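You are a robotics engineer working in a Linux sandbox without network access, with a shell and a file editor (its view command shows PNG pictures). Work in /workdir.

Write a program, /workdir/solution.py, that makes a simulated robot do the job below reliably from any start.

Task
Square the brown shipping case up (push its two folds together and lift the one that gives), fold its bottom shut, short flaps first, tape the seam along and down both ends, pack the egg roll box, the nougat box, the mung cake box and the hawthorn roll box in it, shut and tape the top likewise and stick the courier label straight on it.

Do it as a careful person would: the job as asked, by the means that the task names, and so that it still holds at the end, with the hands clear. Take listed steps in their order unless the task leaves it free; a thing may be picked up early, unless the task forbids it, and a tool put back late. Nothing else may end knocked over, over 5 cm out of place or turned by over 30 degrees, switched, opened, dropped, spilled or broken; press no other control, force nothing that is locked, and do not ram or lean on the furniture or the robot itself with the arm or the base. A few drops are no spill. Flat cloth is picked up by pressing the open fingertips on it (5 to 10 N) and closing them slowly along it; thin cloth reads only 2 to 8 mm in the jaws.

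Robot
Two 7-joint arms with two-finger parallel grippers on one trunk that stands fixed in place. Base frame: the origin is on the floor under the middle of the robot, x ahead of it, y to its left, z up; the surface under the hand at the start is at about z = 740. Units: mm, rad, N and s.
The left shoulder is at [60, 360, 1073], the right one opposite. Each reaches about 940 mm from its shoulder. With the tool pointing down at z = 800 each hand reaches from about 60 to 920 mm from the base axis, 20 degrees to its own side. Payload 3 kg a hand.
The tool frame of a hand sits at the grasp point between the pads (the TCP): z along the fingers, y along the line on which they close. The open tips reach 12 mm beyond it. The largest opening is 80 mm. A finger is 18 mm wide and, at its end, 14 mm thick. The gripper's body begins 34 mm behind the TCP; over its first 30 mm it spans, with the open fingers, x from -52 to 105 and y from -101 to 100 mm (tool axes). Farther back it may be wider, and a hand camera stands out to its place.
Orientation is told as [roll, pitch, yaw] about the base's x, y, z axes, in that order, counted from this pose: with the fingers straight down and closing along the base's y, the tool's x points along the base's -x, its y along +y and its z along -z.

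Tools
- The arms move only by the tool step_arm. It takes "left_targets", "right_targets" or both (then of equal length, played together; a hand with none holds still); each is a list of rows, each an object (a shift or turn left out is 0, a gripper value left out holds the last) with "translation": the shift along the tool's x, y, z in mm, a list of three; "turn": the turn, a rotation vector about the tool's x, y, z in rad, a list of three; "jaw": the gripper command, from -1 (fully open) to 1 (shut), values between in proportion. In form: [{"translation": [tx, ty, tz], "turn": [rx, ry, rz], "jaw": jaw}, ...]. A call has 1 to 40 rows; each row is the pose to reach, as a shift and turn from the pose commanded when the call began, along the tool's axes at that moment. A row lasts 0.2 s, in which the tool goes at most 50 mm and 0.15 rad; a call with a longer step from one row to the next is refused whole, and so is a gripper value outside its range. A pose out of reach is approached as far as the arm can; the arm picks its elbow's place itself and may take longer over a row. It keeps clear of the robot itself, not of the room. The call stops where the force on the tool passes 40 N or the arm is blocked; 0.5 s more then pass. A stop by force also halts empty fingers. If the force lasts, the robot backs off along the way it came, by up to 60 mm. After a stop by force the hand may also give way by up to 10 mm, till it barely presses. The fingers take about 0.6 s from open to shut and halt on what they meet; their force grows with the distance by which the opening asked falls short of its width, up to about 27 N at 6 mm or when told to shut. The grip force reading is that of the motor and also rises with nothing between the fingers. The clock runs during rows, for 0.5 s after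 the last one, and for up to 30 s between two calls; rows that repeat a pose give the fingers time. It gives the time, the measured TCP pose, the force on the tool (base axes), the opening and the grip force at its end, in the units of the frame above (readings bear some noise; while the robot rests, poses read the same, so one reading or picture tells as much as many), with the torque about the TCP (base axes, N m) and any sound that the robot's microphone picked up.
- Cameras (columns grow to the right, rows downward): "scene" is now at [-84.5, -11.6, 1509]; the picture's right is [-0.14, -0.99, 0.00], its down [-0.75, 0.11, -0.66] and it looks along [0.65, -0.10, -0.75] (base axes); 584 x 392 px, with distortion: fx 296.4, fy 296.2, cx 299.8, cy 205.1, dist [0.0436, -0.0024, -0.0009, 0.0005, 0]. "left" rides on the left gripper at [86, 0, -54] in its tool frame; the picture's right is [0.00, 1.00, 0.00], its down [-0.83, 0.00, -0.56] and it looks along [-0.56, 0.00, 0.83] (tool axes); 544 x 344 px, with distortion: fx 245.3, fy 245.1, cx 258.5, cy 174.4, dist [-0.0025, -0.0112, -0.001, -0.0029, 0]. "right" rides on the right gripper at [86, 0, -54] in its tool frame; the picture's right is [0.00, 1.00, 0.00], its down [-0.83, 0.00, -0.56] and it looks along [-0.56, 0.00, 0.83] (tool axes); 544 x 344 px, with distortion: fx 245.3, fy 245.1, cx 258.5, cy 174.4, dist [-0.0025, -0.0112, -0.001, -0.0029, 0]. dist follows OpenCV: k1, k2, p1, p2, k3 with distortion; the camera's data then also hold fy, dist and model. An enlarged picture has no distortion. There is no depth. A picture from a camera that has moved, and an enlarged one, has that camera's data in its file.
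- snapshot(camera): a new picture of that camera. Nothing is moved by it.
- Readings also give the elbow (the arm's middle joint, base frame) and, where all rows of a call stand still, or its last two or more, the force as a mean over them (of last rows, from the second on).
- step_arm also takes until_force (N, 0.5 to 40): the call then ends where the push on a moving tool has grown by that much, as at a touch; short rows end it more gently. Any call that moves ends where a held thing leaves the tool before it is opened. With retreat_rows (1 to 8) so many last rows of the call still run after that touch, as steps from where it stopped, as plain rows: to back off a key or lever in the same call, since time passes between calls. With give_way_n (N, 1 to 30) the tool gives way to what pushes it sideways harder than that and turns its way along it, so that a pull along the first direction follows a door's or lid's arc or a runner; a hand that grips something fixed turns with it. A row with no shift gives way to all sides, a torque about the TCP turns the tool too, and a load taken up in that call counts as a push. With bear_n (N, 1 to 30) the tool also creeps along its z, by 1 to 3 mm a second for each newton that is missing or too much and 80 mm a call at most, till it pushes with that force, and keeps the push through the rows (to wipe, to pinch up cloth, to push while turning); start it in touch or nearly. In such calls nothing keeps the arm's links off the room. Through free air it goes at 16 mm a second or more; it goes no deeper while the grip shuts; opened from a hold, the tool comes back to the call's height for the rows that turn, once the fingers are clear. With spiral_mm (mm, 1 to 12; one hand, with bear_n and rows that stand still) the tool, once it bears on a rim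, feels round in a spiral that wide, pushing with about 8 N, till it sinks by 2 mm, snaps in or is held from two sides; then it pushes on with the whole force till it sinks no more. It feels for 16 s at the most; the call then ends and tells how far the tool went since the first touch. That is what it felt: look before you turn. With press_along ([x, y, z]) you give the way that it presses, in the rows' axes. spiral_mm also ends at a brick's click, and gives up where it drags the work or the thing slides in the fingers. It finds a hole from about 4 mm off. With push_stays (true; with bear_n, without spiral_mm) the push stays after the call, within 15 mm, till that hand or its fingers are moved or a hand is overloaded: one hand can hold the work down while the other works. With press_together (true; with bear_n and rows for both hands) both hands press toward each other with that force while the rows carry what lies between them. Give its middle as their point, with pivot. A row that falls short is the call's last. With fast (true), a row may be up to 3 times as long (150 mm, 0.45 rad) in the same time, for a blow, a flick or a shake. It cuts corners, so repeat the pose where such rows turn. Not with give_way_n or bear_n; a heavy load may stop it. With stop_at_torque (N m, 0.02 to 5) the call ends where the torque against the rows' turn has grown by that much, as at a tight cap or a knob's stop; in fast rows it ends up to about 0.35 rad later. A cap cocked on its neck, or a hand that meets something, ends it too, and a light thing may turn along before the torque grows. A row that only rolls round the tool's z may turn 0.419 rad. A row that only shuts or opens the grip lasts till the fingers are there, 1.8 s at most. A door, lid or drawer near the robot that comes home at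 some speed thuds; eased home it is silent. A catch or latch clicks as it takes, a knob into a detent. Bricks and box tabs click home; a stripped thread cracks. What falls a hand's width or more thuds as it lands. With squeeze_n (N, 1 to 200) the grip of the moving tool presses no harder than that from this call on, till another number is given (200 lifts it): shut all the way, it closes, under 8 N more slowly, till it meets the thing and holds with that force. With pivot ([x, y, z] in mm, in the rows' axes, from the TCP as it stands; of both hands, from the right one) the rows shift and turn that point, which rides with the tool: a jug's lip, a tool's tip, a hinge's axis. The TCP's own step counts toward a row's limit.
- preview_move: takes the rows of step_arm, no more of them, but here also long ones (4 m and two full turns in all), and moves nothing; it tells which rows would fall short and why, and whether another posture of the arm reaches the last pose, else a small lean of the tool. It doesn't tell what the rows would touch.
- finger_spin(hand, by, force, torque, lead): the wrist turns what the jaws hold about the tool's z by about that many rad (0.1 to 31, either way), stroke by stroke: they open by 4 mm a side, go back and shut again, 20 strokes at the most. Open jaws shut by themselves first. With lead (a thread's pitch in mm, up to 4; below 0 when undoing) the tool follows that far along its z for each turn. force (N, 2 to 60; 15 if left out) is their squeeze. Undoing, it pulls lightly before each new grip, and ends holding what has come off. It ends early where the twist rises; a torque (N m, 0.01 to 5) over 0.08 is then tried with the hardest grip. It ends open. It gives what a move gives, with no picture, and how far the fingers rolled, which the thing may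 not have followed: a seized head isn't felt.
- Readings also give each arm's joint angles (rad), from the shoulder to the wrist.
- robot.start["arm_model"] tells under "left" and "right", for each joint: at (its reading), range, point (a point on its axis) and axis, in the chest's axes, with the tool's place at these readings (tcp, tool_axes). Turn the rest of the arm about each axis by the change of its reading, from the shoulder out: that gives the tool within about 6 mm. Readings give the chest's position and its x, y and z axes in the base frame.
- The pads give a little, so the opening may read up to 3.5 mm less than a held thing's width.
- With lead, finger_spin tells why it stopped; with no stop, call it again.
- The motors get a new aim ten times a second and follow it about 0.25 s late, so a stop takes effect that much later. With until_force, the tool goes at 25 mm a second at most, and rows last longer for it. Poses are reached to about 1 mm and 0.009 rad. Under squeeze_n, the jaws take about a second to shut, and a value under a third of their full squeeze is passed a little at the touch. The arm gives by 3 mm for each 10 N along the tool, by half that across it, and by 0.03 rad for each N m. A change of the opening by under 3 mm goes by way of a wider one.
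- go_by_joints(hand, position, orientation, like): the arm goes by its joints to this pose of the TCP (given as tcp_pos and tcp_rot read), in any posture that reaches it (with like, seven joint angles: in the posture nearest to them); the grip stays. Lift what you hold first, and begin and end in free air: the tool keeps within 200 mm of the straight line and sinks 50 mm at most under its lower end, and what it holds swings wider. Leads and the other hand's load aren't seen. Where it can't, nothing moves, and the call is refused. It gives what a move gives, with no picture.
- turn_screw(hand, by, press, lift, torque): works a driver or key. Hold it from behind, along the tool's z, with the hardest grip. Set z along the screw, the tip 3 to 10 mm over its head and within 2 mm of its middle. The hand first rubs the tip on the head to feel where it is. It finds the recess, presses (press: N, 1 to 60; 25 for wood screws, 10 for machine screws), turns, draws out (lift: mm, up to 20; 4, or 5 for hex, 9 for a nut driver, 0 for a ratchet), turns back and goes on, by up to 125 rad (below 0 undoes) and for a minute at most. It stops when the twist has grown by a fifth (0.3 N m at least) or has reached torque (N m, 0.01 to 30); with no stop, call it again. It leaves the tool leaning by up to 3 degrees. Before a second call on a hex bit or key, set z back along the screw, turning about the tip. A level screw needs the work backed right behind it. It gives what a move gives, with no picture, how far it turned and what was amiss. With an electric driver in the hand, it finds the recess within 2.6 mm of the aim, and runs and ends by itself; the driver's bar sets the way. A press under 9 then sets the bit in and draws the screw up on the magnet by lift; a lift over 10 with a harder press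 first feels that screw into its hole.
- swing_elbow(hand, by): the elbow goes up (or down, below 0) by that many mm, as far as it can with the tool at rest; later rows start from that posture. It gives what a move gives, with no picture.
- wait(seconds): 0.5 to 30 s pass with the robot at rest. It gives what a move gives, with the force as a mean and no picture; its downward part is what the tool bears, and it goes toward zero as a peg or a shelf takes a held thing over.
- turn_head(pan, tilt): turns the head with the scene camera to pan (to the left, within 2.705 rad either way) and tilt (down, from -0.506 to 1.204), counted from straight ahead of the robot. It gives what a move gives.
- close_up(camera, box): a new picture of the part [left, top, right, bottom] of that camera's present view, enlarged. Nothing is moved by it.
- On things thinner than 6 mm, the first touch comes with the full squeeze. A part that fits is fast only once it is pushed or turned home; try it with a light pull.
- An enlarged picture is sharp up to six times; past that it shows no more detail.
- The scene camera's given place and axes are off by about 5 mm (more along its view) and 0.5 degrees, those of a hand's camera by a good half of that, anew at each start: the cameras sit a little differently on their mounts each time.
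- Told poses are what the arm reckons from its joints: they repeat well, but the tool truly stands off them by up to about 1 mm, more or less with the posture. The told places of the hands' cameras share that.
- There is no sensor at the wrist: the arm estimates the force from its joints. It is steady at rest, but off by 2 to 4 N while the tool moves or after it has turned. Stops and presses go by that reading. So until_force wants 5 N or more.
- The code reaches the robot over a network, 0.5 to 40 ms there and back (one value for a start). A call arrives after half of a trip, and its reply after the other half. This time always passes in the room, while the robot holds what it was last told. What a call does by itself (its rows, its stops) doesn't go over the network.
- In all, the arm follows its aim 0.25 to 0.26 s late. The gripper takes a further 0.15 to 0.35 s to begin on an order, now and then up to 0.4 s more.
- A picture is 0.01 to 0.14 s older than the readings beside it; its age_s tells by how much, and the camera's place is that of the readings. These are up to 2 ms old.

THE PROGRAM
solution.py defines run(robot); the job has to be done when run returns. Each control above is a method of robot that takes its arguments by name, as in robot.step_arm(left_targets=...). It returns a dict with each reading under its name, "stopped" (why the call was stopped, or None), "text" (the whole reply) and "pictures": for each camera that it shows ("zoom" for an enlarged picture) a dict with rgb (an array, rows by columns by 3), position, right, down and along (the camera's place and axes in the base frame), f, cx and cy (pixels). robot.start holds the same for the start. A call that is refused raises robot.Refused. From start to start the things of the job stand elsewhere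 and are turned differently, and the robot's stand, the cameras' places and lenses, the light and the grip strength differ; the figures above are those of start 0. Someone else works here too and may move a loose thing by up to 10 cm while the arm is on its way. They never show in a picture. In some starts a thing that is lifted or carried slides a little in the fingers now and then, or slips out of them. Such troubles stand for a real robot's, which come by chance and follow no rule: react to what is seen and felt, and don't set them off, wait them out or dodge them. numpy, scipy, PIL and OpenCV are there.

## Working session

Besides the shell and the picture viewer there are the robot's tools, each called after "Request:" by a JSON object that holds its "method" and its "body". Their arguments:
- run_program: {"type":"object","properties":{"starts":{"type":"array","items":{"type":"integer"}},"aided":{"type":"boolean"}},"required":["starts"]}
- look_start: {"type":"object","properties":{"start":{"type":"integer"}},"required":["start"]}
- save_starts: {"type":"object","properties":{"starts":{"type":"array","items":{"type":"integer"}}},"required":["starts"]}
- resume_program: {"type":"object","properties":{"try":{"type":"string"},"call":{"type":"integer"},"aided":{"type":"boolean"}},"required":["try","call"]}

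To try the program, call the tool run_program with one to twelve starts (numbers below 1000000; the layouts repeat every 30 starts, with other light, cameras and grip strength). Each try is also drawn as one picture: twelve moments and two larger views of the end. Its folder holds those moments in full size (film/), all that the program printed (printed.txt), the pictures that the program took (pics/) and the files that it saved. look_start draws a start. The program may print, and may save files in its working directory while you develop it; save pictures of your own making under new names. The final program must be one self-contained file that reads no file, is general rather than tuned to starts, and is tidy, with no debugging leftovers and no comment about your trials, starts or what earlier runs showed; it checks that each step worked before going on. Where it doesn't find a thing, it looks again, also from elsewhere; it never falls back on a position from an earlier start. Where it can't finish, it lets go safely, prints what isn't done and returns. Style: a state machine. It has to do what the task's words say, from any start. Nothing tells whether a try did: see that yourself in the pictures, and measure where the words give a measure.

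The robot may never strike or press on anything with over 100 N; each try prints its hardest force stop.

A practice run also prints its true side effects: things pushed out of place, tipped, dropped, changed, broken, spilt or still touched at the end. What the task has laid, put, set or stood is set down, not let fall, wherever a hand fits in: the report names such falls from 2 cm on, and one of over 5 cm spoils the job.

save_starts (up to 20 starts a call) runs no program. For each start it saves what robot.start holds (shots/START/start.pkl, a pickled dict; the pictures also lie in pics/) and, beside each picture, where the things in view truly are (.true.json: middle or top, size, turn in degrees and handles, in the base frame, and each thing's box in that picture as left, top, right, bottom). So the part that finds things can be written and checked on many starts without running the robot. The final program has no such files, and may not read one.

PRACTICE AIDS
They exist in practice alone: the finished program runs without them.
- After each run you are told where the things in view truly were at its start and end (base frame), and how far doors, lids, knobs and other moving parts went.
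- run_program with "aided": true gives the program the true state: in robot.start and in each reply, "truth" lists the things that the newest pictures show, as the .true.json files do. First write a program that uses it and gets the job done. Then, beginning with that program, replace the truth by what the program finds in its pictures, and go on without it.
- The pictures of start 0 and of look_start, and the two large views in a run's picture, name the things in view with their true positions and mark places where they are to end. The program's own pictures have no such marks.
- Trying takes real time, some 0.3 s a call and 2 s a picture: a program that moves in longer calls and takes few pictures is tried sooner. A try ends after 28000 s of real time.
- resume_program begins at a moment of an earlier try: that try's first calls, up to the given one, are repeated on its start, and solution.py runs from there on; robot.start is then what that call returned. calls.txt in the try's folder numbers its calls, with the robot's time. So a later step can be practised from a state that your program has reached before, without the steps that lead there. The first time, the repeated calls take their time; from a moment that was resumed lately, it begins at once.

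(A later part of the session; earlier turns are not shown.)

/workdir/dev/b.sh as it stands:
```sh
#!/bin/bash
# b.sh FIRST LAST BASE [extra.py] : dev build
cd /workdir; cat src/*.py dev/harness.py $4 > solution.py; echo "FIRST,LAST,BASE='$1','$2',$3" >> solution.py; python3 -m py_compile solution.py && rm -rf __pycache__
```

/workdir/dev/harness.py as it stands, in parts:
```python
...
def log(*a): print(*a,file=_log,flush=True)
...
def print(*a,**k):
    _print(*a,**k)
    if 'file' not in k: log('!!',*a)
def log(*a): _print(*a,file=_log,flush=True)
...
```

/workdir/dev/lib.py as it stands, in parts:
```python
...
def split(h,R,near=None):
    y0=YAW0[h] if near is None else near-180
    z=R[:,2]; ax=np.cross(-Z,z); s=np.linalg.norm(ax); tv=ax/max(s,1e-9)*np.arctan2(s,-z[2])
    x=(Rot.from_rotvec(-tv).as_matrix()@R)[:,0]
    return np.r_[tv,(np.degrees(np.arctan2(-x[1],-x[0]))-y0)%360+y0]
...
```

```bash
cd /workdir && python3 - <<'E'
import re,glob
for d in sorted(glob.glob('runs/07[13]_start*')):
    L=open(d+'/log.txt').read().split('\n')
    for i,l in enumerate(L):
        m=re.match(r'(\d+) MOVED (.*?) \[(.*?)\] (\S+) -> \[(.*?)\] (\S+)',l)
        if not m: continue
        a,b=eval(m[3]),eval(m[5])
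        if abs(a[2]-b[2])<3 and m[2]!='case' and not m[2].startswith('brown'):
            print(d[5:],m[1],m[2],a[:2],m[4],b[:2],m[6],'|',L[i-1][:22])
E
```

```text
071_start1 23 red tape gun (534.0, -469.0) -11.0 (501.0, -626.0) -12.0 | == lay_out from call 2
071_start1 214 egg roll box (569.0, 226.0) -87.0 (497.0, -123.0) -33.0 | 213 pack L[ 491.5 -132
071_start1 233 hawthorn roll box (485.0, 108.0) -88.0 (445.0, -202.0) -32.0 | 232 pack L[ 454.1 -191
071_start1 407 egg roll box (495.0, -126.0) -33.0 (377.0, -100.0) -1.0 | 407 MOVED case [535.0,
071_start1 407 nougat box (496.0, -121.0) -32.0 (376.0, -96.0) 0.0 | 407 MOVED egg roll box
071_start1 407 mung cake box (440.0, -194.0) -32.0 (367.0, -187.0) 0.0 | 407 MOVED nougat box [
071_start1 407 hawthorn roll box (445.0, -203.0) -32.0 (376.0, -193.0) 0.0 | 407 MOVED mung cake bo
071_start1 457 red tape gun (497.0, -626.0) -12.0 (530.0, -466.0) -10.0 | 456 rest R[ 429.3 -479
071_start10 23 red tape gun (428.0, -522.0) 6.0 (496.0, -625.0) -12.0 | == lay_out from call 2
071_start10 154 red tape gun (496.0, -625.0) -12.0 (501.0, -626.0) -12.0 | 154 MOVED case [406.0,
071_start10 238 red tape gun (501.0, -626.0) -12.0 (497.0, -625.0) -12.0 | 237 rest R[ 430.4 -479
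071_start10 285 egg roll box (633.0, 158.0) -145.0 (494.0, -111.0) -31.0 | 284 pack L[ 494.7 -122
071_start10 304 hawthorn roll box (489.0, 166.0) -146.0 (449.0, -187.0) -31.0 | 303 pack L[ 459. -183.
071_start10 394 mung cake box (454.0, -193.0) -30.0 (450.0, -192.0) -31.0 | == shut_top from call 
071_start10 480 egg roll box (493.0, -115.0) -32.0 (371.0, -102.0) 0.0 | 480 MOVED case [539.0,
071_start10 480 nougat box (497.0, -111.0) -31.0 (372.0, -97.0) 0.0 | 480 MOVED egg roll box
071_start10 480 mung cake box (451.0, -193.0) -31.0 (376.0, -190.0) 0.0 | 480 MOVED nougat box [
071_start10 480 hawthorn roll box (448.0, -189.0) -31.0 (370.0, -188.0) 0.0 | 480 MOVED mung cake bo
071_start10 530 red tape gun (497.0, -625.0) -12.0 (428.0, -519.0) 6.0 | 529 rest R[ 429.8 -479
071_start11 23 red tape gun (503.0, -557.0) -13.0 (501.0, -626.0) -12.0 | == lay_out from call 2
071_start11 219 egg roll box (665.0, 208.0) -137.0 (490.0, -118.0) -29.0 | 218 pack L[ 492. -128.
071_start11 238 hawthorn roll box (521.0, 198.0) -138.0 (444.0, -194.0) -32.0 | 237 pack L[ 454.2 -188
071_start11 301 mung cake box (442.0, -191.0) -32.0 (449.0, -182.0) -31.0 | 300 held_case R[ 451.8
071_start11 301 hawthorn roll box (444.0, -194.0) -32.0 (448.0, -191.0) -31.0 | 301 MOVED mung cake bo
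071_start11 371 egg roll box (491.0, -120.0) -29.0 (371.0, -102.0) 3.0 | 371 MOVED case [539.0,
071_start11 371 nougat box (498.0, -115.0) -31.0 (373.0, -95.0) 1.0 | 371 MOVED egg roll box
071_start11 371 mung cake box (451.0, -180.0) -30.0 (368.0, -175.0) 2.0 | 371 MOVED nougat box [
071_start11 371 hawthorn roll box (449.0, -189.0) -29.0 (372.0, -184.0) 2.0 | 371 MOVED mung cake bo
071_start11 421 red tape gun (497.0, -626.0) -12.0 (500.0, -559.0) -13.0 | 420 rest R[ 429.8 -480
071_start12 23 red tape gun (509.0, -470.0) -4.0 (494.0, -625.0) -12.0 | == lay_out from call 2
071_start12 136 red tape gun (494.0, -625.0) -12.0 (502.0, -460.0) 73.0 | 136 MOVED case [408.0,
071_start2 23 red tape gun (550.0, -521.0) 6.0 (503.0, -627.0) -12.0 | == lay_out from call 2
071_start2 159 red tape gun (503.0, -627.0) -12.0 (499.0, -626.0) -12.0 | 158 rest R[ 430.4 -479
071_start2 271 red tape gun (499.0, -626.0) -12.0 (545.0, -517.0) 6.0 | 270 rest R[ 430. -479.
071_start3 23 red tape gun (465.0, -416.0) -12.0 (501.0, -626.0) -12.0 | == lay_out from call 2
071_start3 214 egg roll box (496.0, 334.0) -109.0 (502.0, -109.0) -33.0 | 213 pack L[ 496.4 -117
071_start3 233 hawthorn roll box (374.0, 256.0) -110.0 (449.0, -180.0) -32.0 | 232 pack L[ 458.5 -177
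071_start3 366 egg roll box (500.0, -113.0) -33.0 (378.0, -103.0) -1.0 | 366 MOVED case [541.0,
071_start3 366 nougat box (499.0, -109.0) -32.0 (376.0, -100.0) 0.0 | 366 MOVED egg roll box
071_start3 366 mung cake box (454.0, -185.0) -31.0 (376.0, -189.0) 0.0 | 366 MOVED nougat box [
071_start3 366 hawthorn roll box (449.0, -182.0) -32.0 (371.0, -188.0) 0.0 | 366 MOVED mung cake bo
071_start3 416 red tape gun (497.0, -625.0) -12.0 (461.0, -417.0) -11.0 | 415 rest R[ 430.3 -480
071_start5 23 red tape gun (555.0, -585.0) 25.0 (501.0, -627.0) -12.0 | == lay_out from call 2
071_start5 204 egg roll box (652.0, 170.0) -129.0 (497.0, -105.0) -31.0 | 203 pack L[ 497.5 -117
071_start5 223 hawthorn roll box (511.0, 138.0) -130.0 (448.0, -183.0) -32.0 | 222 pack L[ 460.1 -178
071_start5 313 mung cake box (447.0, -180.0) -30.0 (441.0, -179.0) -32.0 | 313 MOVED case [545.0,
071_start5 313 hawthorn roll box (450.0, -186.0) -31.0 (444.0, -184.0) -33.0 | 313 MOVED mung cake bo
071_start5 396 egg roll box (494.0, -109.0) -32.0 (370.0, -99.0) 1.0 | 396 MOVED case [539.0,
071_start5 396 nougat box (495.0, -106.0) -33.0 (369.0, -97.0) 1.0 | 396 MOVED egg roll box
071_start5 396 mung cake box (442.0, -180.0) -32.0 (365.0, -187.0) 1.0 | 396 MOVED nougat box [
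071_start5 396 hawthorn roll box (445.0, -185.0) -33.0 (370.0, -190.0) 1.0 | 396 MOVED mung cake bo
071_start5 446 red tape gun (497.0, -626.0) -12.0 (554.0, -590.0) 25.0 | 445 rest R[ 430. -479.
071_start6 23 red tape gun (553.0, -518.0) -17.0 (495.0, -625.0) -12.0 | == lay_out from call 2
071_start6 191 red tape gun (495.0, -625.0) -12.0 (501.0, -626.0) -12.0 | == shut_bottom from ca
071_start6 319 egg roll box (805.0, 77.0) -168.0 (498.0, -105.0) -33.0 | 318 pack L[ 496.2 -116
071_start6 340 hawthorn roll box (676.0, 142.0) -169.0 (458.0, -187.0) 149.0 | 339 pack L[ 457.9 -177
071_start6 428 red tape gun (500.0, -626.0) -12.0 (554.0, -517.0) -17.0 | 427 rest R[ 430. -479.
073_start10 224 egg roll box (633.0, 158.0) -145.0 (492.0, -120.0) -31.0 | 223 pack L[ 491.7 -132
073_start10 243 hawthorn roll box (489.0, 166.0) -146.0 (444.0, -199.0) -32.0 | 242 pack L[ 454.2 -193
073_start10 389 egg roll box (492.0, -125.0) -30.0 (371.0, -101.0) 2.0 | 389 MOVED case [538.0,
073_start10 389 nougat box (495.0, -120.0) -30.0 (372.0, -96.0) 2.0 | 389 MOVED egg roll box
073_start10 389 mung cake box (445.0, -198.0) -31.0 (370.0, -188.0) 1.0 | 389 MOVED nougat box [
073_start10 389 hawthorn roll box (445.0, -202.0) -31.0 (372.0, -191.0) 1.0 | 389 MOVED mung cake bo
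073_start12 222 egg roll box (466.0, 271.0) -29.0 (493.0, -122.0) -33.0 | 221 pack L[ 487.9 -133
073_start12 241 hawthorn roll box (522.0, 138.0) -30.0 (443.0, -199.0) -33.0 | 240 pack L[ 450.1 -192
073_start12 475 egg roll box (493.0, -125.0) -32.0 (377.0, -98.0) 0.0 | 475 MOVED case [534.0,
073_start12 475 nougat box (495.0, -121.0) -31.0 (376.0, -93.0) 0.0 | 475 MOVED egg roll box
073_start12 475 mung cake box (447.0, -201.0) -32.0 (378.0, -187.0) 0.0 | 475 MOVED nougat box [
073_start12 475 hawthorn roll box (445.0, -202.0) -32.0 (376.0, -188.0) 0.0 | 475 MOVED mung cake bo
073_start13 268 egg roll box (628.0, 230.0) 127.0 (493.0, -110.0) 151.0 | 267 pack L[ 494.2 -122
073_start13 287 hawthorn roll box (632.0, 375.0) 126.0 (447.0, -192.0) 148.0 | 286 pack L[ 455.8 -182
073_start13 350 hawthorn roll box (447.0, -192.0) 148.0 (450.0, -195.0) 149.0 | 349 held_case R[ 451.7
073_start13 433 egg roll box (494.0, -115.0) 151.0 (371.0, -101.0) -178.0 | 433 MOVED case [541.0,
073_start13 433 nougat box (499.0, -113.0) 147.0 (375.0, -97.0) 178.0 | 433 MOVED egg roll box
073_start13 433 mung cake box (452.0, -191.0) 150.0 (375.0, -189.0) -180.0 | 433 MOVED nougat box [
073_start13 433 hawthorn roll box (449.0, -195.0) 149.0 (375.0, -193.0) 180.0 | 433 MOVED mung cake bo
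073_start14 222 egg roll box (503.0, 123.0) 48.0 (501.0, -114.0) 147.0 | 221 pack L[ 494.2 -123
073_start14 241 hawthorn roll box (646.0, 146.0) 47.0 (451.0, -192.0) 148.0 | 240 pack L[ 456.4 -183
073_start14 387 egg roll box (500.0, -118.0) 148.0 (379.0, -101.0) 179.0 | 387 MOVED case [541.0,
073_start14 387 nougat box (499.0, -111.0) 149.0 (374.0, -96.0) 180.0 | 387 MOVED egg roll box
073_start14 387 mung cake box (447.0, -189.0) 151.0 (370.0, -188.0) -178.0 | 387 MOVED nougat box [
073_start14 387 hawthorn roll box (453.0, -193.0) 148.0 (378.0, -189.0) 178.0 | 387 MOVED mung cake bo
073_start16 234 egg roll box (624.0, 137.0) -135.0 (496.0, -113.0) -32.0 | 233 pack L[ 493.9 -126
073_start16 253 hawthorn roll box (480.0, 121.0) -136.0 (445.0, -194.0) -32.0 | 252 pack L[ 456.3 -186
073_start16 401 egg roll box (495.0, -117.0) -30.0 (372.0, -98.0) 2.0 | 401 MOVED case [540.0,
073_start16 401 nougat box (498.0, -116.0) -31.0 (373.0, -95.0) 1.0 | 401 MOVED egg roll box
073_start16 401 mung cake box (454.0, -195.0) -31.0 (377.0, -186.0) 0.0 | 401 MOVED nougat box [
073_start16 401 hawthorn roll box (446.0, -197.0) -31.0 (372.0, -192.0) 1.0 | 401 MOVED mung cake bo
073_start17 269 egg roll box (593.0, 333.0) 9.0 (497.0, -112.0) -31.0 | 268 pack L[ 495. -120.
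073_start17 290 hawthorn roll box (719.0, 262.0) 8.0 (450.0, -188.0) -31.0 | 289 pack L[ 456.7 -180
073_start17 527 egg roll box (498.0, -115.0) -29.0 (376.0, -101.0) 2.0 | 527 MOVED case [541.0,
073_start17 527 nougat box (501.0, -111.0) -30.0 (377.0, -96.0) 1.0 | 527 MOVED egg roll box
073_start17 527 mung cake box (454.0, -190.0) -31.0 (377.0, -188.0) 0.0 | 527 MOVED nougat box [
073_start17 527 hawthorn roll box (452.0, -190.0) -30.0 (375.0, -189.0) 1.0 | 527 MOVED mung cake bo
073_start2 313 hawthorn roll box (708.0, 141.0) 148.0 (448.0, -191.0) 148.0 | 312 pack L[ 454.6 -181
073_start2 475 egg roll box (499.0, -114.0) 150.0 (377.0, -98.0) -179.0 | 475 MOVED case [540.0,
073_start2 475 nougat box (501.0, -112.0) 151.0 (378.0, -96.0) -179.0 | 475 MOVED egg roll box
073_start2 475 mung cake box (452.0, -191.0) 147.0 (376.0, -188.0) 178.0 | 475 MOVED nougat box [
073_start2 475 hawthorn roll box (451.0, -193.0) 149.0 (377.0, -191.0) 180.0 | 475 MOVED mung cake bo
073_start2 497 egg roll box (377.0, -98.0) -179.0 (378.0, -102.0) 180.0 | 496 rest R[ 430.5 -480
073_start3 230 egg roll box (496.0, 334.0) -109.0 (502.0, -110.0) -32.0 | 229 pack L[ 495.7 -119
073_start3 249 hawthorn roll box (374.0, 256.0) -110.0 (453.0, -188.0) -32.0 | 248 pack L[ 458.2 -179
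073_start3 398 egg roll box (501.0, -114.0) -32.0 (378.0, -101.0) 0.0 | 398 MOVED case [542.0,
073_start3 398 nougat box (500.0, -106.0) -31.0 (373.0, -95.0) 0.0 | 398 MOVED egg roll box
073_start3 398 mung cake box (447.0, -182.0) -31.0 (367.0, -188.0) 0.0 | 398 MOVED nougat box [
073_start3 398 hawthorn roll box (454.0, -190.0) -32.0 (378.0, -191.0) 0.0 | 398 MOVED mung cake bo
073_start6 225 egg roll box (805.0, 77.0) -168.0 (490.0, -121.0) -32.0 | 224 pack L[ 489. -132.
073_start6 245 hawthorn roll box (676.0, 142.0) -169.0 (442.0, -201.0) -31.0 | 244 pack L[ 452.5 -192
073_start6 418 egg roll box (490.0, -123.0) -31.0 (371.0, -101.0) 1.0 | 418 MOVED case [536.0,
073_start6 418 nougat box (496.0, -117.0) 148.0 (372.0, -93.0) 180.0 | 418 MOVED egg roll box
073_start6 418 mung cake box (452.0, -205.0) 149.0 (381.0, -190.0) -180.0 | 418 MOVED nougat box [
073_start6 418 hawthorn roll box (443.0, -202.0) -30.0 (372.0, -193.0) 1.0 | 418 MOVED mung cake bo
```

```bash
cd /workdir; dev/b.sh begin none 0 && cp -r src dev/src_v4
```

```text
(no output)
```

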